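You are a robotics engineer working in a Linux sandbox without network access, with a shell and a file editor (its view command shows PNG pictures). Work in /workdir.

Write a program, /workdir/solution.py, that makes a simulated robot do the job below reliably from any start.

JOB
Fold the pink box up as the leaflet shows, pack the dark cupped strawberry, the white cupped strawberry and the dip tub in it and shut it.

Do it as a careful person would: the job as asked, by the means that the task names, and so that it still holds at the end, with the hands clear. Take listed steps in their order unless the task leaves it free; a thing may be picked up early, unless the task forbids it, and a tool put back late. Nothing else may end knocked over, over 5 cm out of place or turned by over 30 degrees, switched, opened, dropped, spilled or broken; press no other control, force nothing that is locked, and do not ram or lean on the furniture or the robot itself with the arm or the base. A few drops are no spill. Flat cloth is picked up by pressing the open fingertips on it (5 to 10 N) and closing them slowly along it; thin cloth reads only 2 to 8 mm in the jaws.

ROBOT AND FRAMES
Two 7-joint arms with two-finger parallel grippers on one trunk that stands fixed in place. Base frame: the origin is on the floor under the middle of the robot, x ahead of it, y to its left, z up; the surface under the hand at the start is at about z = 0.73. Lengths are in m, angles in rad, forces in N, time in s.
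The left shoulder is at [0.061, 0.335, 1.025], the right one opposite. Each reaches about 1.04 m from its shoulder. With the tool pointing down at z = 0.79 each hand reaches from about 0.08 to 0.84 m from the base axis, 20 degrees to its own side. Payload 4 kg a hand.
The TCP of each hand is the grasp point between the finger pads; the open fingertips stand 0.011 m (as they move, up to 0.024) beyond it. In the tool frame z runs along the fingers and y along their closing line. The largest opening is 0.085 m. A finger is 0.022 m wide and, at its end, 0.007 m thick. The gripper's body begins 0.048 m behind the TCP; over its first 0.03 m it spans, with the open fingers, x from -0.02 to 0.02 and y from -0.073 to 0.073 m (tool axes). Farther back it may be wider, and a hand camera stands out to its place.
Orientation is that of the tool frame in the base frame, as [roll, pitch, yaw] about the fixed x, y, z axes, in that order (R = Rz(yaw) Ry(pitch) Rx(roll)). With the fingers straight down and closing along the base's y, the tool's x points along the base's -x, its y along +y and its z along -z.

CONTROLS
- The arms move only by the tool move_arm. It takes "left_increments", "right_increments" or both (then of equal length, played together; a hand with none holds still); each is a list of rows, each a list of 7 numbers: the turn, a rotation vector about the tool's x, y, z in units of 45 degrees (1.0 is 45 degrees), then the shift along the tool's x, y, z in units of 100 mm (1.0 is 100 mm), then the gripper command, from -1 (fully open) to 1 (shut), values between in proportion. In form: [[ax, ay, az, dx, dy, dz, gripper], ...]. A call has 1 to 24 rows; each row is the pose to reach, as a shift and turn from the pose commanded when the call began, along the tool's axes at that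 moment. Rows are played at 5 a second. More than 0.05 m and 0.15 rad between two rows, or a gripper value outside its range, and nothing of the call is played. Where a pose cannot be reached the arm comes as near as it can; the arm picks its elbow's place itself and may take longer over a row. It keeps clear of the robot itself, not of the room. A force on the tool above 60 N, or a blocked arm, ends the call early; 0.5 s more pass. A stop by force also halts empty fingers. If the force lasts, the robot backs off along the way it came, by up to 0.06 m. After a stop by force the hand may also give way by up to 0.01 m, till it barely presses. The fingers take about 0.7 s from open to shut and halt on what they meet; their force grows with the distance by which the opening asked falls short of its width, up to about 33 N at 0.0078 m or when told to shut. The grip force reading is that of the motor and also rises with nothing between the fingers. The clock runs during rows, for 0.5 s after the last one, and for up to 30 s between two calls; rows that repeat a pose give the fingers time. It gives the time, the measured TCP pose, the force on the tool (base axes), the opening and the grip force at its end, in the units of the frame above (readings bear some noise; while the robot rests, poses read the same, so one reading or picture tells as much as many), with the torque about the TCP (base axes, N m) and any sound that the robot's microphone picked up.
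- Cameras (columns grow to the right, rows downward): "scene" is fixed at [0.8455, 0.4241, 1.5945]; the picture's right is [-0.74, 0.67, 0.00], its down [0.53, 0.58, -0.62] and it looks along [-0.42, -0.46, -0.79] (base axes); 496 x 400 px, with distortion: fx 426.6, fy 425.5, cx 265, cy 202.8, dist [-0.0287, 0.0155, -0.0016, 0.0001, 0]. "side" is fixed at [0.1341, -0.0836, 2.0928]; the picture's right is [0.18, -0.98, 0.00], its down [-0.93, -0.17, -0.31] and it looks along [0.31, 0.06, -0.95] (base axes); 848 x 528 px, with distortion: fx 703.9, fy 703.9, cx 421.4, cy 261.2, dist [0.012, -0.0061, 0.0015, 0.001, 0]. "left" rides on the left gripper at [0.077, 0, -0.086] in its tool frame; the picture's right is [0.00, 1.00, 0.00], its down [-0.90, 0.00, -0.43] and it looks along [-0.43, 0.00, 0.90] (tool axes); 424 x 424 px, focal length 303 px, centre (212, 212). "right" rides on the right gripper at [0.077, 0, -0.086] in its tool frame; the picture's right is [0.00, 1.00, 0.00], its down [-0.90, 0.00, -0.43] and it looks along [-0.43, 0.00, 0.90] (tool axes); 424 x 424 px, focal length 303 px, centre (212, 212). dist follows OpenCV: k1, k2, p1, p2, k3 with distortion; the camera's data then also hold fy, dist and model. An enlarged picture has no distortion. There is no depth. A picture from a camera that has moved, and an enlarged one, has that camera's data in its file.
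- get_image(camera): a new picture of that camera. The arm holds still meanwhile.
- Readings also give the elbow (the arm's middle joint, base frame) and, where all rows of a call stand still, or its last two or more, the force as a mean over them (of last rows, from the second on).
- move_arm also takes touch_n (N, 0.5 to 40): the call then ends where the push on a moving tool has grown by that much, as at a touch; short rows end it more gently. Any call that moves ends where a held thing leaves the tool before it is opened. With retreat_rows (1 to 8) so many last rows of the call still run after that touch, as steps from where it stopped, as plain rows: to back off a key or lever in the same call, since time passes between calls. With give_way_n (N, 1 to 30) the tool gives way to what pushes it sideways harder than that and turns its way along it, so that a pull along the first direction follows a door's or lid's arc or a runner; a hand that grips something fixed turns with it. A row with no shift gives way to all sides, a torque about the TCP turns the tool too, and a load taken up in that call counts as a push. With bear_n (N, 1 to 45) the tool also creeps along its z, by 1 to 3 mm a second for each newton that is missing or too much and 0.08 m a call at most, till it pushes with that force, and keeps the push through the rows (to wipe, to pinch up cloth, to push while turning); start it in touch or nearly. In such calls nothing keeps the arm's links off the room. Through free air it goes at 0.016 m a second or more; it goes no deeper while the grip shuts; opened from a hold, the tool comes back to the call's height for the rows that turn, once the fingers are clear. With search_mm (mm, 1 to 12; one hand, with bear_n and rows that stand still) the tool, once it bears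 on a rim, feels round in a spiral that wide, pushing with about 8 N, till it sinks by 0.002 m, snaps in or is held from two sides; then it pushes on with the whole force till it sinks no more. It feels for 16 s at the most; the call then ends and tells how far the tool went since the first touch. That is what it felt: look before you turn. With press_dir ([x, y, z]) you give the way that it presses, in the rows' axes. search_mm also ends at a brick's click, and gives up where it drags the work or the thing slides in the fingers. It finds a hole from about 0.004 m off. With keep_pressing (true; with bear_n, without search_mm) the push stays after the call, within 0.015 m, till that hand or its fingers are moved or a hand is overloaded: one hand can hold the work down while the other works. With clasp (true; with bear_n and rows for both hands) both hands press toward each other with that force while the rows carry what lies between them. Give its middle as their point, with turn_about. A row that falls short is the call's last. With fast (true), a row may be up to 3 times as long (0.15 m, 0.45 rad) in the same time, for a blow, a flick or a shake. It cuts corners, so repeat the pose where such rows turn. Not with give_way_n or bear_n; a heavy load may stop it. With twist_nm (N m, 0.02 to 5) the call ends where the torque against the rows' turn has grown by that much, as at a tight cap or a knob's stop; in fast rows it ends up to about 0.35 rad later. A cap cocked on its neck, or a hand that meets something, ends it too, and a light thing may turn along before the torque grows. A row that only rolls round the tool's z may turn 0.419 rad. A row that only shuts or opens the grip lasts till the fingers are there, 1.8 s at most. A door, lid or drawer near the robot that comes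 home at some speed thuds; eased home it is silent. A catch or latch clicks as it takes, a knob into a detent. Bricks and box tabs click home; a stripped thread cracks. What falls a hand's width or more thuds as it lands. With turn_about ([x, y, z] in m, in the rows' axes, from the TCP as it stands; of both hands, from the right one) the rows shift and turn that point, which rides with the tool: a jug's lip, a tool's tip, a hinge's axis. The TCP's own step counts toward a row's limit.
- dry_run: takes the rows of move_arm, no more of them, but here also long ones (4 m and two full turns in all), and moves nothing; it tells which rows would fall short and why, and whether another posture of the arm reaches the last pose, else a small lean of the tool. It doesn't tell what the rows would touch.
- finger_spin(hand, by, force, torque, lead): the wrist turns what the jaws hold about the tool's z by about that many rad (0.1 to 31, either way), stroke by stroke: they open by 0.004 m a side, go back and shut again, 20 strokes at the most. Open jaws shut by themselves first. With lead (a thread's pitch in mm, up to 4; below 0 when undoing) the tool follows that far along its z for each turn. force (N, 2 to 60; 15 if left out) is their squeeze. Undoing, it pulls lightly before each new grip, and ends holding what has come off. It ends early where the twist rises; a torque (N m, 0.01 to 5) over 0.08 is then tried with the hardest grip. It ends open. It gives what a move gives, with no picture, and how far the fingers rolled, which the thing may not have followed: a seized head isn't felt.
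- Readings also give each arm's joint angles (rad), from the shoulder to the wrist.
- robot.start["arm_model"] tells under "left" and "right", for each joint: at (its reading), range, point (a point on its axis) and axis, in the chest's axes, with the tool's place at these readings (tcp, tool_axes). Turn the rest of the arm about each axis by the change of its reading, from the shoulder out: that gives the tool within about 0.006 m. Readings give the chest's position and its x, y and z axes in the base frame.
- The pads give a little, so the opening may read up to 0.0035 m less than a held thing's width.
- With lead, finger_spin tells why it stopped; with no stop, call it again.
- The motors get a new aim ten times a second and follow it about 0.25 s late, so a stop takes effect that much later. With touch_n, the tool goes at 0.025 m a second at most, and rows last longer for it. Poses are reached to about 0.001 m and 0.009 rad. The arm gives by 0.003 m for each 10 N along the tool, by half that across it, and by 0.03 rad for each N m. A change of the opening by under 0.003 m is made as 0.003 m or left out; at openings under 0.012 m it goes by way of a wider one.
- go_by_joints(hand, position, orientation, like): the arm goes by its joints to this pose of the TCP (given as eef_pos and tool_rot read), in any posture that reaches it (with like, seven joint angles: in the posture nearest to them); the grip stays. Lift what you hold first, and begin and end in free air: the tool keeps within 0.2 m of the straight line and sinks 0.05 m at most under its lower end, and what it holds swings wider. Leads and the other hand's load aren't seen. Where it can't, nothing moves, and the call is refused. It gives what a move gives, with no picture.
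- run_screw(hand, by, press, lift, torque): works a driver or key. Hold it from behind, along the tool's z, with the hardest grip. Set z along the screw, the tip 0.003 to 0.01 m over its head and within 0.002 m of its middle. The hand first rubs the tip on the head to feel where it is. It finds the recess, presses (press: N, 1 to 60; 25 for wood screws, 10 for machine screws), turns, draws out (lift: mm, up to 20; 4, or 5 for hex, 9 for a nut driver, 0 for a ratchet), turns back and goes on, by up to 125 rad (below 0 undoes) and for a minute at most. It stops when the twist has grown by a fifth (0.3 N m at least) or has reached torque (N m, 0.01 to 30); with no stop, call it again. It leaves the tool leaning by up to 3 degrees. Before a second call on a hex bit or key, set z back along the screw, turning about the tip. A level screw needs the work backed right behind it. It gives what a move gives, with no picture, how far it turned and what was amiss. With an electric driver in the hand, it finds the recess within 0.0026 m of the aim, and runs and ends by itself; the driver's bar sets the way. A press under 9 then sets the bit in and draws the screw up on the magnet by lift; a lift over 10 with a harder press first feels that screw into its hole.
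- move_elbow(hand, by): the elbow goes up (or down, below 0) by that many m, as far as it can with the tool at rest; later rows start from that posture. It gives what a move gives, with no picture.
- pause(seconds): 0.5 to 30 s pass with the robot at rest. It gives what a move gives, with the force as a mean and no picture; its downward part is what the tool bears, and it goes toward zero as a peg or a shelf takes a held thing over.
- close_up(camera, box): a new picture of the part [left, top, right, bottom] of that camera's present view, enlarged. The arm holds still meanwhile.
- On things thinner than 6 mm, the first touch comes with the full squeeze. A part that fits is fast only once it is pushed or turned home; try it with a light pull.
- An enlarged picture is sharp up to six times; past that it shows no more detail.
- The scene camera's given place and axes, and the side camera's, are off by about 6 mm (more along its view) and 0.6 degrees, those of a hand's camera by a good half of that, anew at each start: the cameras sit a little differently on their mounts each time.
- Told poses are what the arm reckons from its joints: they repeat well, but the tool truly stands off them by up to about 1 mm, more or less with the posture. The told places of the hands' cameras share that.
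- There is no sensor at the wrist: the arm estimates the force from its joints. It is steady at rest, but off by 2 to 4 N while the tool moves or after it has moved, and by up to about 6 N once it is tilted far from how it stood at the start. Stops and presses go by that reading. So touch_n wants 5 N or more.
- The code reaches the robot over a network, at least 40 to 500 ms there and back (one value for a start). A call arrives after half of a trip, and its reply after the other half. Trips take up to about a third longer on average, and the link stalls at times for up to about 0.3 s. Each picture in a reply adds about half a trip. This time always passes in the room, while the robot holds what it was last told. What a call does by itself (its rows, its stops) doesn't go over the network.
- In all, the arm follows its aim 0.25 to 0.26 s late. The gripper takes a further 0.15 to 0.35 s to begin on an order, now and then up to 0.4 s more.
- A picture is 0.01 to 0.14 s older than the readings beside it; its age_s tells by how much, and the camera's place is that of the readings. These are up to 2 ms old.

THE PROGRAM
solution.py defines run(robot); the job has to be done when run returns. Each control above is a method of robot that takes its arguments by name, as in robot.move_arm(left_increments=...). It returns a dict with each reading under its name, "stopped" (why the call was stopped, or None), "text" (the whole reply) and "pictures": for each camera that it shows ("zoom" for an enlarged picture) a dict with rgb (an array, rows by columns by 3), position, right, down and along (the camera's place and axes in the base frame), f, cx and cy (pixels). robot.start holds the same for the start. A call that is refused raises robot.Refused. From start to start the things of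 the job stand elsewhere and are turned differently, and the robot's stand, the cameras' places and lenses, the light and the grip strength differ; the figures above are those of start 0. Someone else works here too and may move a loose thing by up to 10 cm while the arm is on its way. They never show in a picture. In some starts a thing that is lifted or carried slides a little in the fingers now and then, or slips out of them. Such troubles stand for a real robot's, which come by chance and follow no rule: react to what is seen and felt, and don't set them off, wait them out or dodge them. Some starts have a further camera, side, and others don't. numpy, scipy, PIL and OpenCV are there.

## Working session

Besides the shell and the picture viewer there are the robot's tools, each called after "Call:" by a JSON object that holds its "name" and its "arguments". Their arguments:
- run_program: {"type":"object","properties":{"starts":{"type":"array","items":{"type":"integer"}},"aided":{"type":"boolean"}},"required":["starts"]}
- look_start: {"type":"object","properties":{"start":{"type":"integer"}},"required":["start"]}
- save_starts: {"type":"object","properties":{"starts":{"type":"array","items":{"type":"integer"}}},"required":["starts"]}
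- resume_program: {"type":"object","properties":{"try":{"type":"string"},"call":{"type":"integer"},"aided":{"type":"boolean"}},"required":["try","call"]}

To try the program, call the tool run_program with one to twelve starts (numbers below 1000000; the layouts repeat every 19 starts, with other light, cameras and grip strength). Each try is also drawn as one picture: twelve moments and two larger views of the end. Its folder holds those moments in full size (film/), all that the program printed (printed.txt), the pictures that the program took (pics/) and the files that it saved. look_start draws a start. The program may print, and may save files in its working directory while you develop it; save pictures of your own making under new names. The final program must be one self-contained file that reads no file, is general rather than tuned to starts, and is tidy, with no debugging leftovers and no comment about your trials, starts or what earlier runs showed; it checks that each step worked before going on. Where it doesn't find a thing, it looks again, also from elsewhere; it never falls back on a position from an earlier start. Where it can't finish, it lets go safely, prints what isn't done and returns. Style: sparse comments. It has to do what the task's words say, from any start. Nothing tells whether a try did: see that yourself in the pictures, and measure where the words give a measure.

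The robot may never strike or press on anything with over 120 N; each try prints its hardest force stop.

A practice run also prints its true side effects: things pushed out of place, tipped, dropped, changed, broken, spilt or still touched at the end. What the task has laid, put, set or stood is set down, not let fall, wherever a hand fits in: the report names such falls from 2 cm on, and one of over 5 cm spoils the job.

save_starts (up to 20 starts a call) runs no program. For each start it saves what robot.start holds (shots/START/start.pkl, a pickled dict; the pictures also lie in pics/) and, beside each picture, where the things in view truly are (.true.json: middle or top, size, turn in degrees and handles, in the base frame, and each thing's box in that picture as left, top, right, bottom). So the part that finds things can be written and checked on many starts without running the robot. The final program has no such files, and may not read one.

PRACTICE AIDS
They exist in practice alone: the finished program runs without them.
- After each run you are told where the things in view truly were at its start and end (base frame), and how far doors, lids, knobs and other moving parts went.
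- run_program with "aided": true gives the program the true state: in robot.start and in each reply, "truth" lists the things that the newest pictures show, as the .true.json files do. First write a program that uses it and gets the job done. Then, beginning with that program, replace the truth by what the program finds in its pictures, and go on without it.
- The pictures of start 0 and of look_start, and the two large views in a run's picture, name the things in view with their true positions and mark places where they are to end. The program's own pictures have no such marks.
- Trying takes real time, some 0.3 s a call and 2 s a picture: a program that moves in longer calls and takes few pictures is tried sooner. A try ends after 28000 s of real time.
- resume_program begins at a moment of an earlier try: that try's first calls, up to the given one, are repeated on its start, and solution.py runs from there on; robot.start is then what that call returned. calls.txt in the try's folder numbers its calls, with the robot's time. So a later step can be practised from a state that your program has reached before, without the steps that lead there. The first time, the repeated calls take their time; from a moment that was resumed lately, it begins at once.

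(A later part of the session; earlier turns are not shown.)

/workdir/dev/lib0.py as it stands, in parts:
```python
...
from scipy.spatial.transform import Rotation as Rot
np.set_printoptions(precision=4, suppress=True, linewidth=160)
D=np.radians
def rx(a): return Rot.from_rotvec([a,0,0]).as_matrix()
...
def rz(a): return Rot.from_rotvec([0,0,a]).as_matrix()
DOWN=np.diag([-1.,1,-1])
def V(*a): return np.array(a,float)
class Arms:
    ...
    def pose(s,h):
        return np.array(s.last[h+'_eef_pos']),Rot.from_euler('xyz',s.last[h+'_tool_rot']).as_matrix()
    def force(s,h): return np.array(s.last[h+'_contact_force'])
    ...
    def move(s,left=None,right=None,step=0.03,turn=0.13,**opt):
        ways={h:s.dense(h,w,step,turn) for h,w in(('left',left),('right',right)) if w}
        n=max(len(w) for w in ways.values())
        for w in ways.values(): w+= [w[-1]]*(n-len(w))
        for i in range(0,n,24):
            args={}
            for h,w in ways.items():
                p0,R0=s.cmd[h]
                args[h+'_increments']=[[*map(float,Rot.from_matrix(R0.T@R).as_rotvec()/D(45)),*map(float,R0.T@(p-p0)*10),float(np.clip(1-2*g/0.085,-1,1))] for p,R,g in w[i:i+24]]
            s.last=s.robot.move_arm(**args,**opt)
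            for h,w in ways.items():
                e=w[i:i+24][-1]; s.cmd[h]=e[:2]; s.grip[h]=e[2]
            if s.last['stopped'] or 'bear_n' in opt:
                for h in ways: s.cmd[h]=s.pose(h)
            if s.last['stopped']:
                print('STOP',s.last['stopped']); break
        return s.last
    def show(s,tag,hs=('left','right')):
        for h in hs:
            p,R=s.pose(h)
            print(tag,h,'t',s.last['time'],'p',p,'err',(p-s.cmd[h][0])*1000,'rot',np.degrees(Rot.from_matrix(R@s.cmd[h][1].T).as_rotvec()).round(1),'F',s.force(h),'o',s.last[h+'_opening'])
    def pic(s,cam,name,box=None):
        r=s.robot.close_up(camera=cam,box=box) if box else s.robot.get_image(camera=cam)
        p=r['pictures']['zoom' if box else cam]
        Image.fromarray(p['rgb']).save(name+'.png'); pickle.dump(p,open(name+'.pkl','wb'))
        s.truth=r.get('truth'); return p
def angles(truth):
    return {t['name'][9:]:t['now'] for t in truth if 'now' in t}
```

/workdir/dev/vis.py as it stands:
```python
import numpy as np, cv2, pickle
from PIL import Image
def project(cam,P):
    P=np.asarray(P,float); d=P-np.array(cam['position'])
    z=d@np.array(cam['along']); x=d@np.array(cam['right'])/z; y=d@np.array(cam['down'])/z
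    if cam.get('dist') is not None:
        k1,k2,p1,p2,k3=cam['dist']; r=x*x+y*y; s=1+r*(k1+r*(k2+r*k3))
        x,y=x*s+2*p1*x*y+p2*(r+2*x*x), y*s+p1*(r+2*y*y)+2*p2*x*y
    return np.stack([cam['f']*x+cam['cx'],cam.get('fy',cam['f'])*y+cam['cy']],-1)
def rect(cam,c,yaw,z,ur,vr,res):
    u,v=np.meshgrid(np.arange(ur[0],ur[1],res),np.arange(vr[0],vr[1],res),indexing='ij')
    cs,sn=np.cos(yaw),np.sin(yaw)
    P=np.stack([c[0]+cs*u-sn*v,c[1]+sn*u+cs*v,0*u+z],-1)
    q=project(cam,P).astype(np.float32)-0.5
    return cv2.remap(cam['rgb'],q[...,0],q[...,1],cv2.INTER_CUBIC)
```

View /workdir/view/r_l1.png

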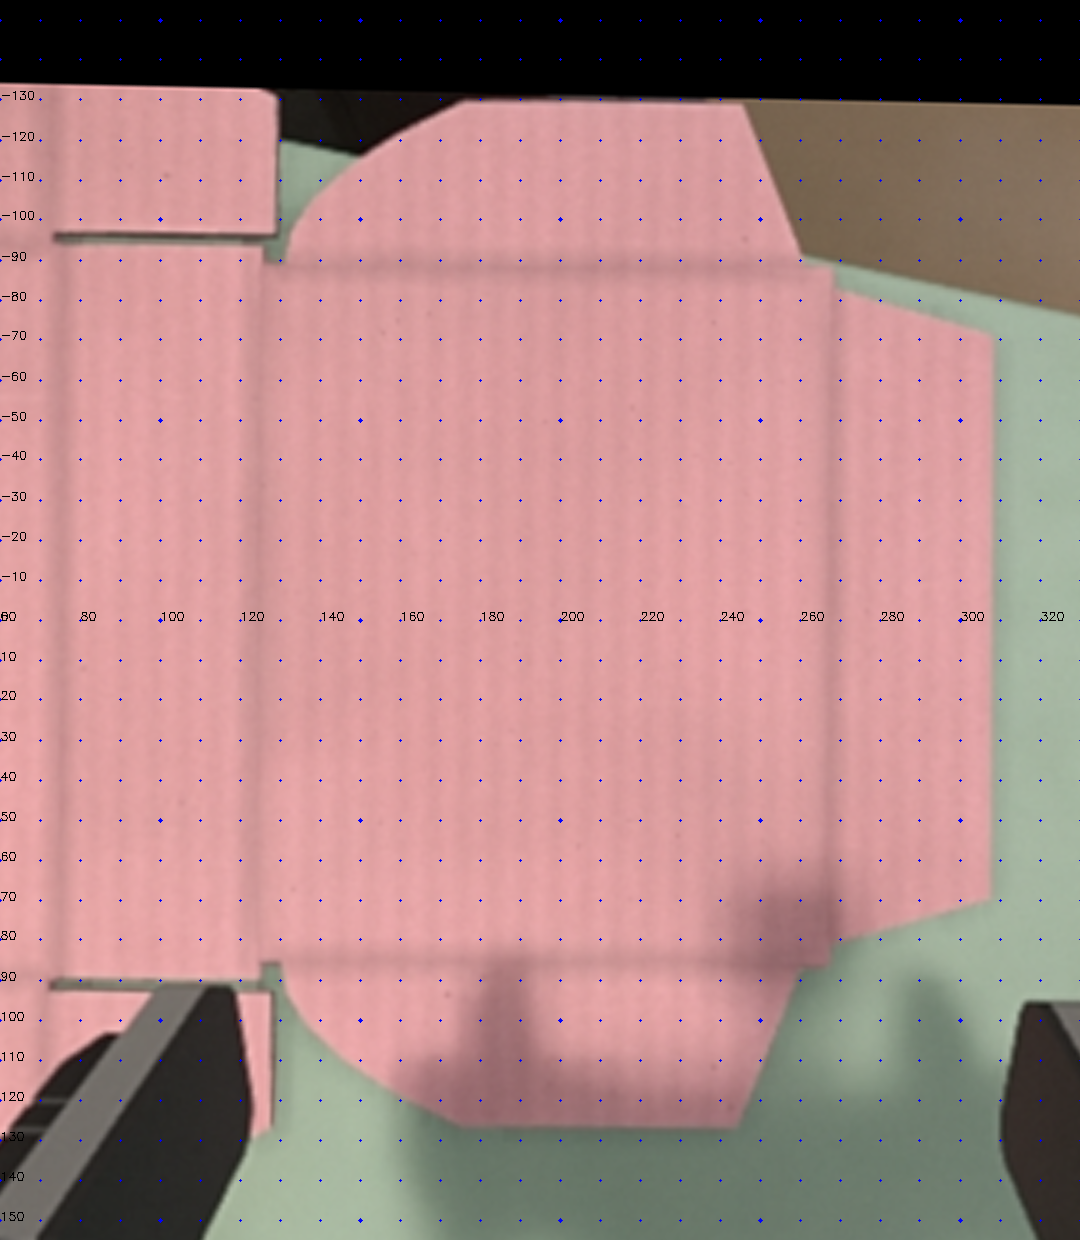

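View /workdir/view/r_l2.png

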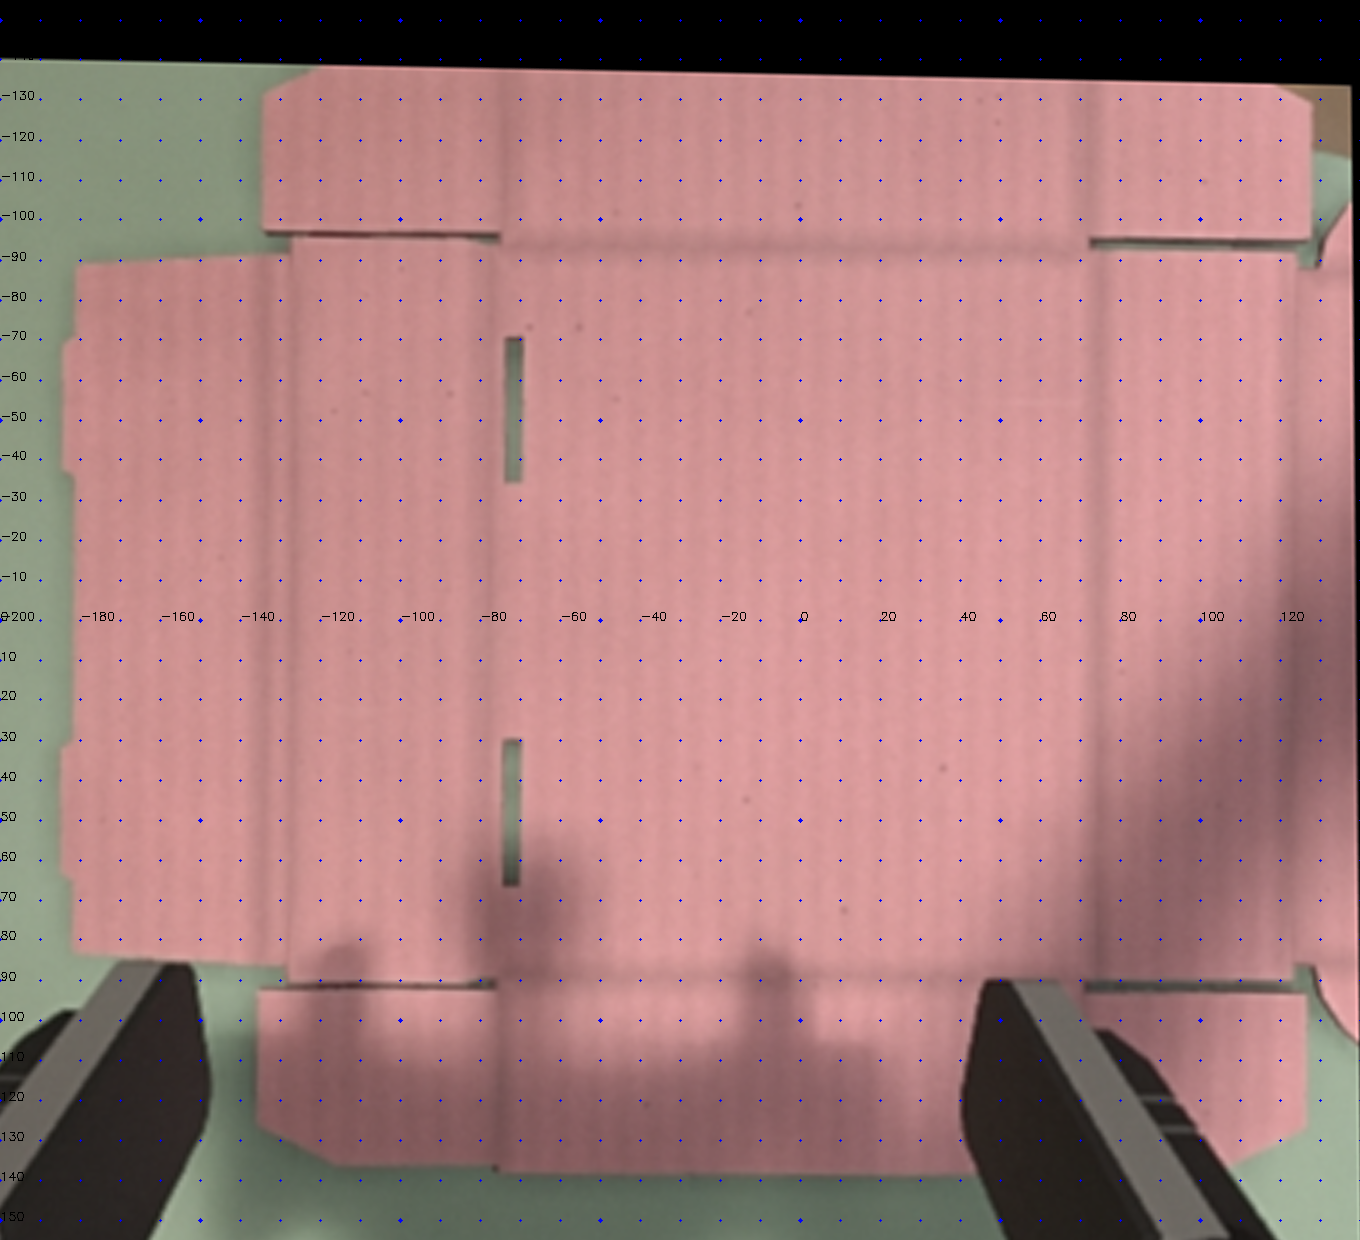

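```bash
cd /workdir
cat >> dev/lib0.py <<'E'
def ext(w): return 0.024-0.0569+np.sqrt(0.05715**2-(w/2-0.0053)**2)
class Box:
    def __init__(s,c,yaw): s.c=V(c[0],c[1],0.73); s.B=rz(yaw); s.yaw=yaw
    def P(s,u,v,z): return s.c+s.B@V(u,v,z)/1000
    def loc(s,p): return s.B.T@(p-s.c)*1000
    def ori(s,head,lu=0,lv=0):
        # head: camera heading in box frame; lu, lv: lean of the hand's body toward +u, +v (deg)
        return s.B@Rot.from_rotvec(V(-D(lv),D(lu),0)).as_matrix()@rz(D(head-180))@DOWN
    def at(s,u,v,z,R,w=0,off=(0,0,0)):
        # pose that puts the tip centre (+off, mm, tool axes) at u,v,z
        return (s.P(u,v,z)-R@(V(0,0,ext(w))+V(*off)/1000),R,w)
def box_truth(truth):
    th={t['name']:t for t in truth}; b=th['pink box']
    yaw=D(b['yaw'])
    return Box(b['centre'],yaw)
def spin_to(a,h,pose,ccw):
    p0,R0=a.cmd[h]; p,R=pose[:2]; g=pose[2] if len(pose)>2 else a.grip[h]
    h0=np.arctan2(R0[1,0],R0[0,0]); h1=np.arctan2(R[1,0],R[0,0])
    d=(h1-h0)%(2*np.pi) if ccw else -((h0-h1)%(2*np.pi))
    n=int(abs(d)/1.0)+1
    way=[(p0+(p-p0)*k/n,rz(d*k/n)@R0,g) for k in range(1,n)]+[(p,R,g)]
    for w in way: a.move(**{h:[w]})
def look(a,name,cam='side',box=None):
    a.pic(cam,name,box); print(name,angles(a.truth), [(t['centre'],t['yaw'],t['tilt']) for t in a.truth if t['name']=='pink box'])
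E
cat dev/lib0.py > solution.py; cat >> solution.py <<'E'
def run(robot):
    a=Arms(robot); b=box_truth(robot.start['truth'])
    ZB=[290,190,500,380]
    RL=b.ori(0,0,20)
    spin_to(a,'right',b.at(-150,-120,150,b.ori(270),0.04),True)
    spin_to(a,'left',b.at(0,110,120,RL,0),True)
    a.move(left=[b.at(0,100,12,RL,0)])
    a.move(left=[b.at(0,100,-3,RL,0)],touch_n=15); a.show('hold',['left']); print(b.loc(a.pose('left')[0]))
    w=0.04; R=b.ori(270,-8,-10)
    s=np.sign(R[:,1]@b.B@V(-1,0,0)); off=(-11,s*w*500,0)
    print('s',s)
    a.move(right=[b.at(-149,-40,40,R,w,off)])
    a.move(right=[b.at(-149,-40,8,R,w,off)]); a.show('pre',['right'])
    a.move(right=[b.at(-149,-40,-4,R,w,off)],touch_n=6); a.show('touch',['right']); print(a.last['text'])
    def tip():
        p,Rr=a.pose('right'); return b.loc(p+Rr@(V(0,0,ext(w))+V(*off)/1000))
    print('tip',tip())
    look(a,'e0',box=ZB)
E
python3 - <<'E'
import sys; sys.path.insert(0,'/workdir/dev')
from lib0 import *
b=Box((0,0),0); print(b.ori(270,-8,-10), [round(ext(w)*1000,1) for w in (0,.02,.04,.06,.085)])
E
```

```text
[[ 0.0121 -0.9903  0.1385]
 [-0.9848  0.0121  0.1731]
 [-0.1731 -0.1385 -0.9751]] [np.float64(24.0), np.float64(24.1), np.float64(22.3), np.float64(18.6), np.float64(10.5)]
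```

```bash
cd /workdir; cat dev/lib0.py > solution.py; cat >> solution.py <<'E'
def run(robot):
    a=Arms(robot); b=box_truth(robot.start['truth'])
    ZB=[290,190,500,380]
    RL=b.ori(0,0,20)
    spin_to(a,'right',b.at(-150,-120,150,b.ori(270),0.04),True)
    spin_to(a,'left',b.at(0,110,120,RL,0),True)
    a.move(left=[b.at(0,100,12,RL,0)])
    a.move(left=[b.at(0,100,-5,RL,0)],touch_n=15); a.show('hold',['left']); print(b.loc(a.pose('left')[0]+RL@V(0,0,ext(0))))
    w=0.04; R=b.ori(270,-8,0)
    s=np.sign(R[:,1]@b.B@V(-1,0,0)); off=(0,s*w*500,0)
    a.move(right=[b.at(-149,-40,40,R,w,off)])
    a.move(right=[b.at(-149,-40,8,R,w,off)]); a.show('pre',['right'])
    a.move(right=[b.at(-149,-40,-4,R,w,off)],touch_n=6); a.show('touch',['right'])
    def tip():
        p,Rr=a.pose('right'); return b.loc(p+Rr@(V(0,0,ext(w))+V(*off)/1000))
    t=tip(); print('tip',t)
    z0=t[2]
    for dz in (0,0.3,0.6,1.0):
        a.move(right=[b.at(-149,-40,z0+dz,R,w,off)]*3); print(dz,tip(),a.force('right'))
    z0+=0.8
    a.move(right=[b.at(-136,-40,z0,R,w,off)],touch_n=6); t=tip(); print('edge',t,a.force('right'))
    r=-91.5-t[0]
    for th in range(0,61,5):
        a.move(right=[b.at(-91.5-r*np.cos(D(th)),-40,z0+r*np.sin(D(th)),R,w,off)]*3)
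        print(th,tip(),b.B.T@a.force('right'),b.B.T@a.force('left'))
        if th in(15,60): look(a,f'e{th}',box=ZB)
    a.move(right=[b.at(-170,-40,45,R,w,off)])
    look(a,'e1',box=ZB)
    robot.pause(seconds=10)
    look(a,'e2',box=ZB)
E
```

```text
(no output)
```

Call:
{"name": "run_program", "arguments": {"starts": [0], "aided": true}}

```text
start 0: the program ran to its end; ended at 52 s after 35 calls; force stops 0; side effects: berry box back is still touched; picture: runs/004_start0/film.png
truly, at the start (base frame, m): pink box middle [0.491, 0.044, 0.731], turned 12.0 degrees; dark cupped strawberry middle [0.613, -0.218, 0.752], turned 55.0 degrees; pink box inside top [0.491, 0.045, 0.733], turned 12.0 degrees; white cupped strawberry middle [0.573, -0.275, 0.752], turned 55.0 degrees; dip tub middle [0.533, -0.333, 0.749], turned -35.0 degrees; pink box back wall middle [0.47, 0.143, 0.731], turned to -0.0 degrees (shut 90.0, open 0.0); pink box left back ear middle [0.357, 0.118, 0.731], turned to 0.0 degrees (shut 90.0, open 0.0); pink box left side middle [0.377, 0.02, 0.731], turned to -0.0 degrees (shut 90.0, open 0.0); pink box lid middle [0.45, 0.237, 0.731], turned to 0.0 degrees (shut 90.0, open 0.0); pink box right back ear middle [0.584, 0.166, 0.731], turned to 0.0 degrees (shut 90.0, open 0.0); pink box left lid wing middle [0.346, 0.218, 0.731], turned to 0.0 degrees (shut 90.0, open 0.0); pink box right side middle [0.605, 0.068, 0.731], turned to 0.0 degrees (shut 90.0, open 0.0); pink box front wall middle [0.512, -0.055, 0.731], turned to -0.0 degrees (shut 90.0, open 0.0); order tray middle [0.573, -0.276, 0.735], turned -35.0 degrees; pink box left front ear middle [0.399, -0.08, 0.731], turned to -0.0 degrees (shut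 90.0, open 0.0); pink box right lid wing middle [0.553, 0.262, 0.731], turned to 0.0 degrees (shut 90.0, open 0.0)
truly, at the end (base frame, m): pink box middle [0.495, 0.046, 0.731], turned 13.0 degrees; dark cupped strawberry middle [0.613, -0.218, 0.752], turned 55.0 degrees; pink box inside top [0.494, 0.047, 0.733], turned 13.0 degrees; white cupped strawberry middle [0.573, -0.275, 0.752], turned 55.0 degrees; dip tub middle [0.533, -0.333, 0.749], turned -35.0 degrees; pink box back wall middle [0.472, 0.144, 0.731], turned to 0.0 degrees (shut 90.0, open 0.0); pink box left side middle [0.381, 0.02, 0.732], turned to 0.0 degrees (shut 90.0, open 0.0); pink box lid middle [0.451, 0.238, 0.731], turned to 0.0 degrees (shut 90.0, open 0.0); pink box left front ear middle [0.404, -0.08, 0.732], turned to 0.0 degrees (shut 90.0, open 0.0); pink box left back ear middle [0.359, 0.118, 0.732], turned to 0.0 degrees (shut 90.0, open 0.0); pink box right back ear middle [0.585, 0.17, 0.732], turned to 0.0 degrees (shut 90.0, open 0.0); pink box left lid wing middle [0.347, 0.217, 0.731], turned to 0.0 degrees (shut 90.0, open 0.0); pink box right lid wing middle [0.553, 0.264, 0.731], turned to 0.0 degrees (shut 90.0, open 0.0); pink box right side middle [0.608, 0.071, 0.732], turned to 0.0 degrees (shut 90.0, open 0.0); pink box lid flap middle [0.43, 0.327, 0.731], turned to -0.0 degrees (shut 90.0, open 0.0); pink box front wall middle [0.517, -0.053, 0.731], turned to -0.0 degrees (shut 90.0, open 0.0)
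truly, parts that move: pink box back wall turns from 90 (shut) to 0 (open) degrees: -0 at the start, -0 to -0 on the way, 0 at the end; pink box left back ear turns from 90 (shut) to 0 (open) degrees: 0 at the start, 0 to 0 on the way, 0 at the end; pink box left side turns from 90 (shut) to 0 (open) degrees: -0 at the start, -0 to -0 on the way, 0 at the end; pink box lid turns from 90 (shut) to 0 (open) degrees: 0 at the start, 0 to 0 on the way, 0 at the end; pink box right back ear turns from 90 (shut) to 0 (open) degrees: 0 at the start, 0 to 0 on the way, 0 at the end; pink box left lid wing turns from 90 (shut) to 0 (open) degrees: 0 at the start, 0 to 0 on the way, 0 at the end; pink box right side turns from 90 (shut) to 0 (open) degrees: 0 at the start, 0 to 0 on the way, 0 at the end; pink box front wall turns from 90 (shut) to 0 (open) degrees: -0 at the start, -0 to -0 on the way, -0 at the end
 [0. 0. 0.] rot [0. 0. 0.] F [-0.2  2.1  1. ] o 0.0397
tip [-148.8012  -40.8909    0.3913]
0 [-149.039  -40.907    0.474] [-0.4  1.6  0.9]
0.3 [-148.8433  -40.9486    0.474 ] [-0.2  1.7  0.9]
0.6 [-149.4097  -39.9994    0.4407] [ 0.4  0.  -0.8]
1.0 [-149.3118  -40.0202    0.4407] [ 0.3  0.  -1. ]
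edge [-135.8387  -40.8502    0.574 ] [-1.1  1.7  1.2]
0 [-135.9429  -40.6127    0.7407] [-0.8766  2.1288  0.9   ] [0.0893 0.9011 1.3   ]
5 [-135.2312  -40.1505    5.2407] [0.5368 0.6015 0.3   ] [-0.0085  0.9219  1.4   ]
10 [-135.3706  -40.3254    8.2407] [ 1.1213  1.9086 -0.7   ] [-0.1063  0.9427  1.4   ]
15 [-134.8192  -40.1359   12.2407] [ 0.2764  1.7815 -1.7   ] [-0.2249  0.8657  1.3   ]
e15 {'back wall': -0.0, 'left side': 0.0, 'left front ear': 0.0, 'lid': 0.0, 'left back ear': 0.0, 'right back ear': 0.0, 'left lid wing': 0.0, 'front wall': 0.0, 'right lid wing': 0.0, 'wall top': -0.0, 'right side': 0.0} [([0.495, 0.046, 0.731], 13.0, 0)]
20 [-133.2272  -39.8609   16.3407] [0.9611 1.6359 0.    ] [-0.1063  0.9427  1.3   ]
25 [-131.7392  -40.0749   20.1407] [-0.4976  1.0259 -0.6   ] [-0.3435  0.7887  1.3   ]
30 [-130.0556  -40.3306   23.0407] [-0.5893  1.5565 -0.4   ] [-0.1271  0.8449  1.3   ]
35 [-127.9745  -40.1595   26.0407] [-0.1441  2.6887 -0.7   ] [-0.1271  0.8449  1.3   ]
40 [-125.9497  -39.772    29.0407] [ 0.7655  1.6775 -0.2   ] [-0.1271  0.8449  1.2   ]
45 [-123.1547  -40.5706   32.2407] [-0.0047  2.8636  1.2   ] [-0.1063  0.9427  1.2   ]
50 [-120.3058  -40.1538   34.6407] [-0.0085  0.9219 -0.9   ] [-0.0293  0.8241  1.3   ]
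55 [-117.1133  -40.5257   37.0407] [0.4513 1.6421 0.6   ] [-0.0293  0.8241  1.3   ]
60 [-114.048   -40.0527   39.6407] [-0.5685  1.6543 -0.9   ] [-0.1063  0.9427  1.3   ]
e60 {'back wall': 0.0, 'left side': 0.0, 'left front ear': 0.0, 'lid': 0.0, 'left back ear': 0.0, 'right back ear': 0.0, 'front wall': -0.0, 'left lid wing': 0.0, 'right lid wing': 0.0, 'wall top': -0.0, 'right side': 0.0} [([0.495, 0.046, 0.731], 13.0, 0)]
e1 {'back wall': -0.0, 'left side': 0.0, 'lid': 0.0, 'left front ear': 0.0, 'left back ear': 0.0, 'right back ear': 0.0, 'left lid wing': 0.0, 'right lid wing': 0.0, 'right side': 0.0, 'lid flap': -0.0, 'front wall': -0.0} [([0.495, 0.046, 0.731], 13.0, 0)]
e2 {'back wall': 0.0, 'left side': 0.0, 'lid': 0.0, 'left front ear': 0.0, 'left back ear': 0.0, 'right back ear': 0.0, 'left lid wing': 0.0, 'right lid wing': 0.0, 'right side': 0.0, 'lid flap': -0.0, 'front wall': -0.0} [([0.495, 0.046, 0.731], 13.0, 0)]
```

```bash
cd /workdir; cat $(ls -d runs/* | tail -1)/printed.txt
```

```text
STOP stopped in row 1 (left hand): the force on the tool changed by as much as was asked; the commanded pose now lies on the row's line, as far along as the tool got
hold left t 14.7 p [0.4682 0.1503 0.7563] err [0. 0. 0.] rot [0. 0. 0.] F [-1.2  1.4  3.8] o 0.0
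[ -0.2008 100.5077   3.7439]
pre right t 17.3 p [ 0.3708 -0.0233  0.7625] err [ 0.8944 -0.667  -0.3933] rot [-0.3  0.1 -0.2] F [ 0.   2.3 -0.8] o 0.0397
STOP stopped in row 1 (right hand): the force on the tool changed by as much as was asked; the commanded pose now lies on the row's line, as far along as the tool got
touch right t 18.5 p [ 0.3704 -0.0234  0.7552] err [0. 0. 0.] rot [0. 0. 0.] F [-0.2  2.1  1. ] o 0.0397
tip [-148.8012  -40.8909    0.3913]
0 [-149.039  -40.907    0.474] [-0.4  1.6  0.9]
0.3 [-148.8433  -40.9486    0.474 ] [-0.2  1.7  0.9]
0.6 [-149.4097  -39.9994    0.4407] [ 0.4  0.  -0.8]
1.0 [-149.3118  -40.0202    0.4407] [ 0.3  0.  -1. ]
edge [-135.8387  -40.8502    0.574 ] [-1.1  1.7  1.2]
0 [-135.9429  -40.6127    0.7407] [-0.8766  2.1288  0.9   ] [0.0893 0.9011 1.3   ]
5 [-135.2312  -40.1505    5.2407] [0.5368 0.6015 0.3   ] [-0.0085  0.9219  1.4   ]
10 [-135.3706  -40.3254    8.2407] [ 1.1213  1.9086 -0.7   ] [-0.1063  0.9427  1.4   ]
15 [-134.8192  -40.1359   12.2407] [ 0.2764  1.7815 -1.7   ] [-0.2249  0.8657  1.3   ]
e15 {'back wall': -0.0, 'left side': 0.0, 'left front ear': 0.0, 'lid': 0.0, 'left back ear': 0.0, 'right back ear': 0.0, 'left lid wing': 0.0, 'front wall': 0.0, 'right lid wing': 0.0, 'wall top': -0.0, 'right side': 0.0} [([0.495, 0.046, 0.731], 13.0, 0)]
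20 [-133.2272  -39.8609   16.3407] [0.9611 1.6359 0.    ] [-0.1063  0.9427  1.3   ]
25 [-131.7392  -40.0749   20.1407] [-0.4976  1.0259 -0.6   ] [-0.3435  0.7887  1.3   ]
30 [-130.0556  -40.3306   23.0407] [-0.5893  1.5565 -0.4   ] [-0.1271  0.8449  1.3   ]
35 [-127.9745  -40.1595   26.0407] [-0.1441  2.6887 -0.7   ] [-0.1271  0.8449  1.3   ]
40 [-125.9497  -39.772    29.0407] [ 0.7655  1.6775 -0.2   ] [-0.1271  0.8449  1.2   ]
45 [-123.1547  -40.5706   32.2407] [-0.0047  2.8636  1.2   ] [-0.1063  0.9427  1.2   ]
50 [-120.3058  -40.1538   34.6407] [-0.0085  0.9219 -0.9   ] [-0.0293  0.8241  1.3   ]
55 [-117.1133  -40.5257   37.0407] [0.4513 1.6421 0.6   ] [-0.0293  0.8241  1.3   ]
60 [-114.048   -40.0527   39.6407] [-0.5685  1.6543 -0.9   ] [-0.1063  0.9427  1.3   ]
e60 {'back wall': 0.0, 'left side': 0.0, 'left front ear': 0.0, 'lid': 0.0, 'left back ear': 0.0, 'right back ear': 0.0, 'front wall': -0.0, 'left lid wing': 0.0, 'right lid wing': 0.0, 'wall top': -0.0, 'right side': 0.0} [([0.495, 0.046, 0.731], 13.0, 0)]
e1 {'back wall': -0.0, 'left side': 0.0, 'lid': 0.0, 'left front ear': 0.0, 'left back ear': 0.0, 'right back ear': 0.0, 'left lid wing': 0.0, 'right lid wing': 0.0, 'right side': 0.0, 'lid flap': -0.0, 'front wall': -0.0} [([0.495, 0.046, 0.731], 13.0, 0)]
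e2 {'back wall': 0.0, 'left side': 0.0, 'lid': 0.0, 'left front ear': 0.0, 'left back ear': 0.0, 'right back ear': 0.0, 'left lid wing': 0.0, 'right lid wing': 0.0, 'right side': 0.0, 'lid flap': -0.0, 'front wall': -0.0} [([0.495, 0.046, 0.731], 13.0, 0)]
```

```bash
cd /workdir; sed -i "s/print('STOP',s.last\['stopped'\]); break/print('STOP',s.last['stopped'][:70]); break/" dev/lib0.py
python3 - <<'E'
s=open('/workdir/dev/lib0.py').read()
s=s.replace("print(name,angles(a.truth), [","print(name,{k:v for k,v in angles(a.truth).items() if abs(v)>0.5}, [")
s=s.replace("precision=4","precision=2")
open('/workdir/dev/lib0.py','w').write(s)
E
cat dev/lib0.py > solution.py; cat >> solution.py <<'E'
def run(robot):
    a=Arms(robot); b=box_truth(robot.start['truth'])
    ZB=[290,190,500,380]
    RL=b.ori(0,0,20)
    spin_to(a,'right',b.at(-150,-120,150,b.ori(270),0.04),True)
    spin_to(a,'left',b.at(0,110,120,RL,0),True)
    a.move(left=[b.at(0,100,7,RL,0)])
    a.move(left=[b.at(0,100,7,RL,0)]*8,bear_n=25,keep_pressing=True); print(a.force('left'), b.loc(a.pose('left')[0]+RL@V(0,0,ext(0))), a.last['text'][-300:])
    w=0.04; R=b.ori(270,-8,0)
    s=np.sign(R[:,1]@b.B@V(-1,0,0)); off=(0,s*w*500,0)
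    a.move(right=[b.at(-149,-40,40,R,w,off)])
    a.move(right=[b.at(-149,-40,5,R,w,off)])
    a.move(right=[b.at(-149,-40,-4,R,w,off)],touch_n=6)
    def tip():
        p,Rr=a.pose('right'); return b.loc(p+Rr@(V(0,0,ext(w))+V(*off)/1000))
    t=tip(); print('tip',t)
    z0=t[2]+0.3
    for u in (-143,-142,-141,-140,-139,-138):
        a.move(right=[b.at(u,-40,z0,R,w,off)]*3); f=b.B.T@a.force('right'); print(u,tip(),f)
        if f[0]<-6: break
    r=-91.5-u
    for th in range(5,61,5):
        a.move(right=[b.at(-91.5-r*np.cos(D(th)),-40,z0+r*np.sin(D(th)),R,w,off)]*3)
        print(th,tip(),b.B.T@a.force('right'),b.B.T@a.force('left'))
        if th in(15,60): look(a,f'e{th}',box=ZB)
    a.move(right=[b.at(-170,-40,45,R,w,off)])
    look(a,'e1',box=ZB)
    robot.pause(seconds=10)
    look(a,'e2',box=ZB)
E
```

```text
(no output)
```

Call:
{"name": "run_program", "arguments": {"starts": [0], "aided": true}}

```text
start 0: the program ran to its end; ended at 53 s after 35 calls; force stops 0; side effects: berry box back is still touched; picture: runs/005_start0/film.png
truly, at the start (base frame, m): pink box middle [0.491, 0.044, 0.731], turned 12.0 degrees; dark cupped strawberry middle [0.613, -0.218, 0.752], turned 55.0 degrees; pink box inside top [0.491, 0.045, 0.733], turned 12.0 degrees; white cupped strawberry middle [0.573, -0.275, 0.752], turned 55.0 degrees; dip tub middle [0.533, -0.333, 0.749], turned -35.0 degrees; pink box back wall middle [0.47, 0.143, 0.731], turned to -0.0 degrees (shut 90.0, open 0.0); pink box left back ear middle [0.357, 0.118, 0.731], turned to 0.0 degrees (shut 90.0, open 0.0); pink box left side middle [0.377, 0.02, 0.731], turned to -0.0 degrees (shut 90.0, open 0.0); pink box lid middle [0.45, 0.237, 0.731], turned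 to 0.0 degrees (shut 90.0, open 0.0); pink box right back ear middle [0.584, 0.166, 0.731], turned to 0.0 degrees (shut 90.0, open 0.0); pink box left lid wing middle [0.346, 0.218, 0.731], turned to 0.0 degrees (shut 90.0, open 0.0); pink box right side middle [0.605, 0.068, 0.731], turned to 0.0 degrees (shut 90.0, open 0.0); pink box front wall middle [0.512, -0.055, 0.731], turned to -0.0 degrees (shut 90.0, open 0.0); order tray middle [0.573, -0.276, 0.735], turned -35.0 degrees; pink box left front ear middle [0.399, -0.08, 0.731], turned to -0.0 degrees (shut 90.0, open 0.0); pink box right lid wing middle [0.553, 0.262, 0.731], turned to 0.0 degrees (shut 90.0, open 0.0)
truly, at the end (base frame, m): pink box middle [0.5, 0.041, 0.732], turned 14.0 degrees; dark cupped strawberry middle [0.613, -0.218, 0.752], turned 55.0 degrees; pink box inside top [0.499, 0.043, 0.733], turned 14.0 degrees; white cupped strawberry middle [0.573, -0.275, 0.752], turned 55.0 degrees; dip tub middle [0.533, -0.333, 0.749], turned -35.0 degrees; pink box back wall middle [0.475, 0.139, 0.731], turned to 0.4 degrees (shut 90.0, open 0.0); pink box left side middle [0.387, 0.013, 0.732], turned to 0.0 degrees (shut 90.0, open 0.0); pink box lid middle [0.452, 0.232, 0.732], turned to 0.3 degrees (shut 90.0, open 0.0); pink box left front ear middle [0.412, -0.087, 0.733], turned to -0.2 degrees (shut 90.0, open 0.0); pink box right back ear middle [0.588, 0.167, 0.732], turned to 0.4 degrees (shut 90.0, open 0.0); pink box left back ear middle [0.363, 0.11, 0.732], turned to 0.4 degrees (shut 90.0, open 0.0); pink box right lid wing middle [0.553, 0.261, 0.732], turned to 0.0 degrees (shut 90.0, open 0.0); pink box left lid wing middle [0.348, 0.21, 0.732], turned to 0.0 degrees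 (shut 90.0, open 0.0); pink box right side middle [0.612, 0.069, 0.732], turned to 0.0 degrees (shut 90.0, open 0.0); pink box lid flap middle [0.429, 0.321, 0.732], turned to -0.0 degrees (shut 90.0, open 0.0); pink box front wall middle [0.524, -0.057, 0.732], turned to -0.8 degrees (shut 90.0, open 0.0)
truly, parts that move: pink box back wall turns from 90 (shut) to 0 (open) degrees: -0 at the start, -0 to 9.9 on the way, 0.4 at the end; pink box left back ear turns from 90 (shut) to 0 (open) degrees: 0 at the start, 0 to 8.7 on the way, 0.4 at the end; pink box left side turns from 90 (shut) to 0 (open) degrees: -0 at the start, -0 to 11.6 on the way, 0 at the end; pink box lid turns from 90 (shut) to 0 (open) degrees: 0 at the start, 0 to 0.3 on the way, 0.3 at the end; pink box right back ear turns from 90 (shut) to 0 (open) degrees: 0 at the start, 0 to 9.3 on the way, 0.4 at the end; pink box left lid wing turns from 90 (shut) to 0 (open) degrees: 0 at the start, 0 to 0 on the way, 0 at the end; pink box right side turns from 90 (shut) to 0 (open) degrees: 0 at the start, 0 to 0 on the way, 0 at the end; pink box front wall turns from 90 (shut) to 0 (open) degrees: -0 at the start, -0.8 to -0 on the way, -0.8 at the end
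[-5.9  8.9 22.9] [ 0.49 97.5   2.64] ripper_force: 0.0
right_joint angles: [0.956, 0.368, 0.429, 1.948, -0.192, 0.867, -1.787]
right_elbow: [0.1541, -0.208, 1.4158]
left joints allow a turn about the tool's z of: [4.538, -3.84]
chest position: [-0.0005, 0.0, 1.0248]
chest axes: [[1.0, 0.0, 0.0005], [0.0, 1.0, 0.0], [-0.0005, 0.0, 1.0]]
STOP stopped in row 1 (right hand): the force on the tool changed by as muc
tip [-148.55  -39.55    0.44]
-143 [-143.49  -40.61    0.72] [-0.87  1.21 -1.1 ]
-142 [-142.47  -40.58    0.72] [ 0.34  0.13 -0.7 ]
-141 [-141.18  -40.76    0.92] [ 1.13  0.99 -0.5 ]
-140 [-140.28  -40.8     0.44] [-0.53  1.34  0.1 ]
-139 [-139.43  -40.62    0.94] [-0.7   1.99 -0.2 ]
-138 [-138.95  -41.24    0.84] [-1.9   1.63 -0.7 ]
5 [-138.79  -41.05    4.94] [-1.35 -1.04 -1.9 ] [-3.27  8.67 23.9 ]
10 [-138.23  -41.27    8.24] [-1.61  0.14 -2.1 ] [-3.14  8.33 24.  ]
15 [-137.85  -40.96   12.11] [-3.02 -0.28 -1.6 ] [-2.96  8.19 23.9 ]
e15 {'back wall': 3.8, 'left side': 3.5, 'right back ear': 3.6, 'left back ear': 3.4} [([0.493, 0.042, 0.736], 12.0, 4)]
20 [-137.57  -40.61   16.01] [-5.33  0.42 -1.8 ] [-2.83  7.86 23.8 ]
25 [-136.82  -41.19   19.74] [-4.51 -1.5  -1.5 ] [-2.62  7.41 23.6 ]
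30 [-135.37  -41.32   23.07] [-5.59 -1.78 -0.9 ] [-2.18  6.6  23.3 ]
35 [-133.62  -42.01   26.11] [-6.16 -0.12 -1.2 ] [-1.6   5.96 23.  ]
40 [-131.88  -42.53   28.71] [-7.55 -1.87 -2.4 ] [-0.94  6.64 25.  ]
45 [-129.87  -42.99   31.94] [-9.25 -2.63 -1.2 ] [-0.34  6.1  24.7 ]
50 [-121.52  -40.64   36.32] [1.76 1.57 0.9 ] [ 0.17  5.59 24.6 ]
55 [-118.83  -40.5    38.92] [ 0.29 -0.06 -1.2 ] [ 0.14  5.49 24.8 ]
60 [-115.33  -40.83   41.12] [0.22 0.57 0.8 ] [ 0.12  5.39 24.8 ]
e60 {'front wall': -0.8} [([0.5, 0.041, 0.732], 14.0, 0)]
e1 {'front wall': -0.8} [([0.5, 0.041, 0.732], 14.0, 0)]
e2 {'front wall': -0.8} [([0.5, 0.041, 0.732], 14.0, 0)]
```

```bash
cd /workdir; cat >> dev/lib0.py <<'E'
def tipof(a,b,h,off=(0,0,0)):
    p,R=a.pose(h); return b.loc(p+R@(V(0,0,ext(a.grip[h]))+V(*off)/1000))
def hold(a,b,h,u,v,R,w=0,n=25,z=3):
    low=min((R@V(x,y*(7+w*500),0))[2] for x in(-11,11) for y in(-1,1))
    a.move(**{h:[b.at(u,v,z-low+25,R,w),b.at(u,v,z-low+2,R,w)]})
    a.move(**{h:[b.at(u,v,z-low+2,R,w)]*6},bear_n=n,keep_pressing=True,press_dir=list(map(float,R.T@V(0,0,-1))))
    print('hold',b.B.T@a.force(h),tipof(a,b,h),-low)
E
cat dev/lib0.py > solution.py; cat >> solution.py <<'E'
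def run(robot):
    a=Arms(robot); b=box_truth(robot.start['truth'])
    ZB=[290,190,500,380]
    RL=b.ori(0,10,20)
    spin_to(a,'right',b.at(-150,-120,150,b.ori(270),0.04),True)
    spin_to(a,'left',b.at(0,60,120,RL,0),True)
    hold(a,b,'left',0,30,RL,n=35)
    w=0.04; R=b.ori(270,-8,0)
    s=np.sign(R[:,1]@b.B@V(-1,0,0)); off=(0,s*w*500,0); v=-20
    a.move(right=[b.at(-147,v,40,R,w,off)])
    a.move(right=[b.at(-147,v,5,R,w,off)])
    a.move(right=[b.at(-147,v,-4,R,w,off)],touch_n=6)
    tip=lambda:tipof(a,b,'right',off)
    t=tip(); print('tip',t)
    z0=t[2]+0.3
    a.move(right=[b.at(-142,v,z0,R,w,off)])
    pd=list(map(float,R.T@b.B@V(1,0,0)))
    a.move(right=[b.at(-142,v,z0,R,w,off)]*5,bear_n=7,press_dir=pd); t=tip(); print('edge',t,b.B.T@a.force('right'))
    r=49.3
    for th in range(10,51,10):
        t=tip()
        a.move(right=[b.at(t[0]+r*(np.cos(D(th-10))-np.cos(D(x))),v,z0+r*np.sin(D(x)),R,w,off) for x in np.linspace(th-8,th,5)],bear_n=7,press_dir=pd)
        print(th,tip(),b.B.T@a.force('right'),b.B.T@a.force('left'))
        if th in(20,50): look(a,f'e{th}',box=ZB)
    a.move(right=[b.at(-170,v,45,R,w,off)])
    look(a,'e1',box=ZB)
    robot.pause(seconds=10)
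    look(a,'e2',box=ZB)
E
```

```text
(no output)
```

Call:
{"name": "run_program", "arguments": {"starts": [0], "aided": true}}

```text
start 0: the program ran to its end; ended at 44 s after 24 calls; force stops 0; side effects: berry box is still touched; picture: runs/006_start0/film.png
truly, at the start (base frame, m): pink box middle [0.491, 0.044, 0.731], turned 12.0 degrees; dark cupped strawberry middle [0.613, -0.218, 0.752], turned 55.0 degrees; pink box inside top [0.491, 0.045, 0.733], turned 12.0 degrees; white cupped strawberry middle [0.573, -0.275, 0.752], turned 55.0 degrees; dip tub middle [0.533, -0.333, 0.749], turned -35.0 degrees; pink box back wall middle [0.47, 0.143, 0.731], turned to -0.0 degrees (shut 90.0, open 0.0); pink box left back ear middle [0.357, 0.118, 0.731], turned to 0.0 degrees (shut 90.0, open 0.0); pink box left side middle [0.377, 0.02, 0.731], turned to -0.0 degrees (shut 90.0, open 0.0); pink box lid middle [0.45, 0.237, 0.731], turned to 0.0 degrees (shut 90.0, open 0.0); pink box right back ear middle [0.584, 0.166, 0.731], turned to 0.0 degrees (shut 90.0, open 0.0); pink box left lid wing middle [0.346, 0.218, 0.731], turned to 0.0 degrees (shut 90.0, open 0.0); pink box right side middle [0.605, 0.068, 0.731], turned to 0.0 degrees (shut 90.0, open 0.0); pink box front wall middle [0.512, -0.055, 0.731], turned to -0.0 degrees (shut 90.0, open 0.0); order tray middle [0.573, -0.276, 0.735], turned -35.0 degrees; pink box left front ear middle [0.399, -0.08, 0.731], turned to -0.0 degrees (shut 90.0, open 0.0); pink box right lid wing middle [0.553, 0.262, 0.731], turned to 0.0 degrees (shut 90.0, open 0.0)
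truly, at the end (base frame, m): pink box middle [0.492, 0.043, 0.731], turned 12.0 degrees; dark cupped strawberry middle [0.613, -0.218, 0.752], turned 55.0 degrees; pink box inside top [0.492, 0.045, 0.733], turned 12.0 degrees; white cupped strawberry middle [0.573, -0.275, 0.752], turned 55.0 degrees; dip tub middle [0.533, -0.333, 0.749], turned -35.0 degrees; pink box back wall middle [0.472, 0.142, 0.731], turned to 0.1 degrees (shut 90.0, open 0.0); pink box left side middle [0.379, 0.019, 0.732], turned to 0.1 degrees (shut 90.0, open 0.0); pink box left front ear middle [0.4, -0.081, 0.732], turned to -0.0 degrees (shut 90.0, open 0.0); pink box right side middle [0.606, 0.067, 0.732], turned to 0.1 degrees (shut 90.0, open 0.0); pink box right back ear middle [0.585, 0.165, 0.732], turned to 0.1 degrees (shut 90.0, open 0.0); pink box left back ear middle [0.358, 0.118, 0.732], turned to 0.2 degrees (shut 90.0, open 0.0); pink box front wall middle [0.513, -0.056, 0.732], turned to -0.0 degrees (shut 90.0, open 0.0); pink box lid middle [0.452, 0.236, 0.732], turned to -0.1 degrees (shut 90.0, open 0.0); pink box wall top middle [0.519, -0.083, 0.732], turned to -0.0 degrees (shut 90.0, open 0.0); pink box right front ear middle [0.627, -0.034, 0.732], turned to -0.0 degrees (shut 90.0, open 0.0); pink box right lid wing middle [0.555, 0.261, 0.732], turned to 0.0 degrees (shut 90.0, open 0.0)
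truly, parts that move: pink box back wall turns from 90 (shut) to 0 (open) degrees: -0 at the start, -0 to 0.1 on the way, 0.1 at the end; pink box left back ear turns from 90 (shut) to 0 (open) degrees: 0 at the start, 0 to 0.2 on the way, 0.2 at the end; pink box left side turns from 90 (shut) to 0 (open) degrees: -0 at the start, -0 to 0.1 on the way, 0.1 at the end; pink box lid turns from 90 (shut) to 0 (open) degrees: 0 at the start, -0.1 to 0 on the way, -0.1 at the end; pink box right back ear turns from 90 (shut) to 0 (open) degrees: 0 at the start, 0 to 0.1 on the way, 0.1 at the end; pink box left lid wing turns from 90 (shut) to 0 (open) degrees: 0 at the start, 0 to 0 on the way, 0 at the end; pink box right side turns from 90 (shut) to 0 (open) degrees: 0 at the start, 0 to 0.1 on the way, 0.1 at the end; pink box front wall turns from 90 (shut) to 0 (open) degrees: -0 at the start, -0 to -0 on the way, -0 at the end
hold [-9.31  8.62 36.3 ] [-0.75 29.97  4.06] 4.253401559129148
STOP stopped in row 1 (right hand): the force on the tool changed by as muc
tip [-146.9   -20.76    0.54]
edge [-131.59  -19.72    2.84] [-0.5   2.46  5.3 ]
10 [-121.78  -20.54    6.79] [ 0.36  0.74 -0.1 ] [-8.42  7.52 34.2 ]
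20 [-103.79  -20.05   18.09] [ 0.13  3.04 -1.2 ] [-8.03  7.43 33.9 ]
e20 {} [([0.492, 0.043, 0.731], 12.0, 0)]
30 [-84.73 -20.16  25.26] [-0.33  1.81 -1.  ] [-8.07  7.24 33.7 ]
40 [-64.51 -19.94  32.59] [-0.81  1.5   1.4 ] [-8.05  7.33 34.2 ]
50 [-45.16 -19.2   38.72] [-0.62  1.87 -0.3 ] [-7.9  7.1 34.1]
e50 {} [([0.492, 0.043, 0.731], 12.0, 0)]
e1 {} [([0.492, 0.043, 0.731], 12.0, 0)]
e2 {} [([0.492, 0.043, 0.731], 12.0, 0)]
```

```bash
cd /workdir; cat dev/lib0.py > solution.py; cat >> solution.py <<'E'
def run(robot):
    a=Arms(robot); b=box_truth(robot.start['truth'])
    ZB=[290,190,500,380]
    # left camera looks at the right hand from its side
    RR=b.ori(270); RC=b.ori(180,0,0)
    spin_to(a,'right',b.at(0,-110,170,b.ori(270),0.0),True)
    Rl=b.B@rx(D(-70))@rz(D(-90))@DOWN
    spin_to(a,'left',b.at(0,120,200,b.ori(90),0.085),True)
    Rl=b.ori(90,0,50)
    a.move(left=[b.at(0,110,150,Rl,0.085)])
    a.show('x')
    a.move(right=[b.at(0,-90,190,b.ori(270),0.0)])
    a.pic('left','g0'); print(a.last['text'][-200:])
    a.move(right=[b.at(0,-90,190,b.ori(270),0.085)]*5)
    a.pic('left','g1')
    a.move(right=[b.at(0,-90,190,b.ori(0),0.0)])
    a.pic('left','g2')
    a.move(right=[b.at(0,-90,190,b.ori(0),0.02)]*4)
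    a.pic('right','g3',[140,200,284,344])
E
sed -i 's/XXXX//' solution.py
```

```text
(no output)
```

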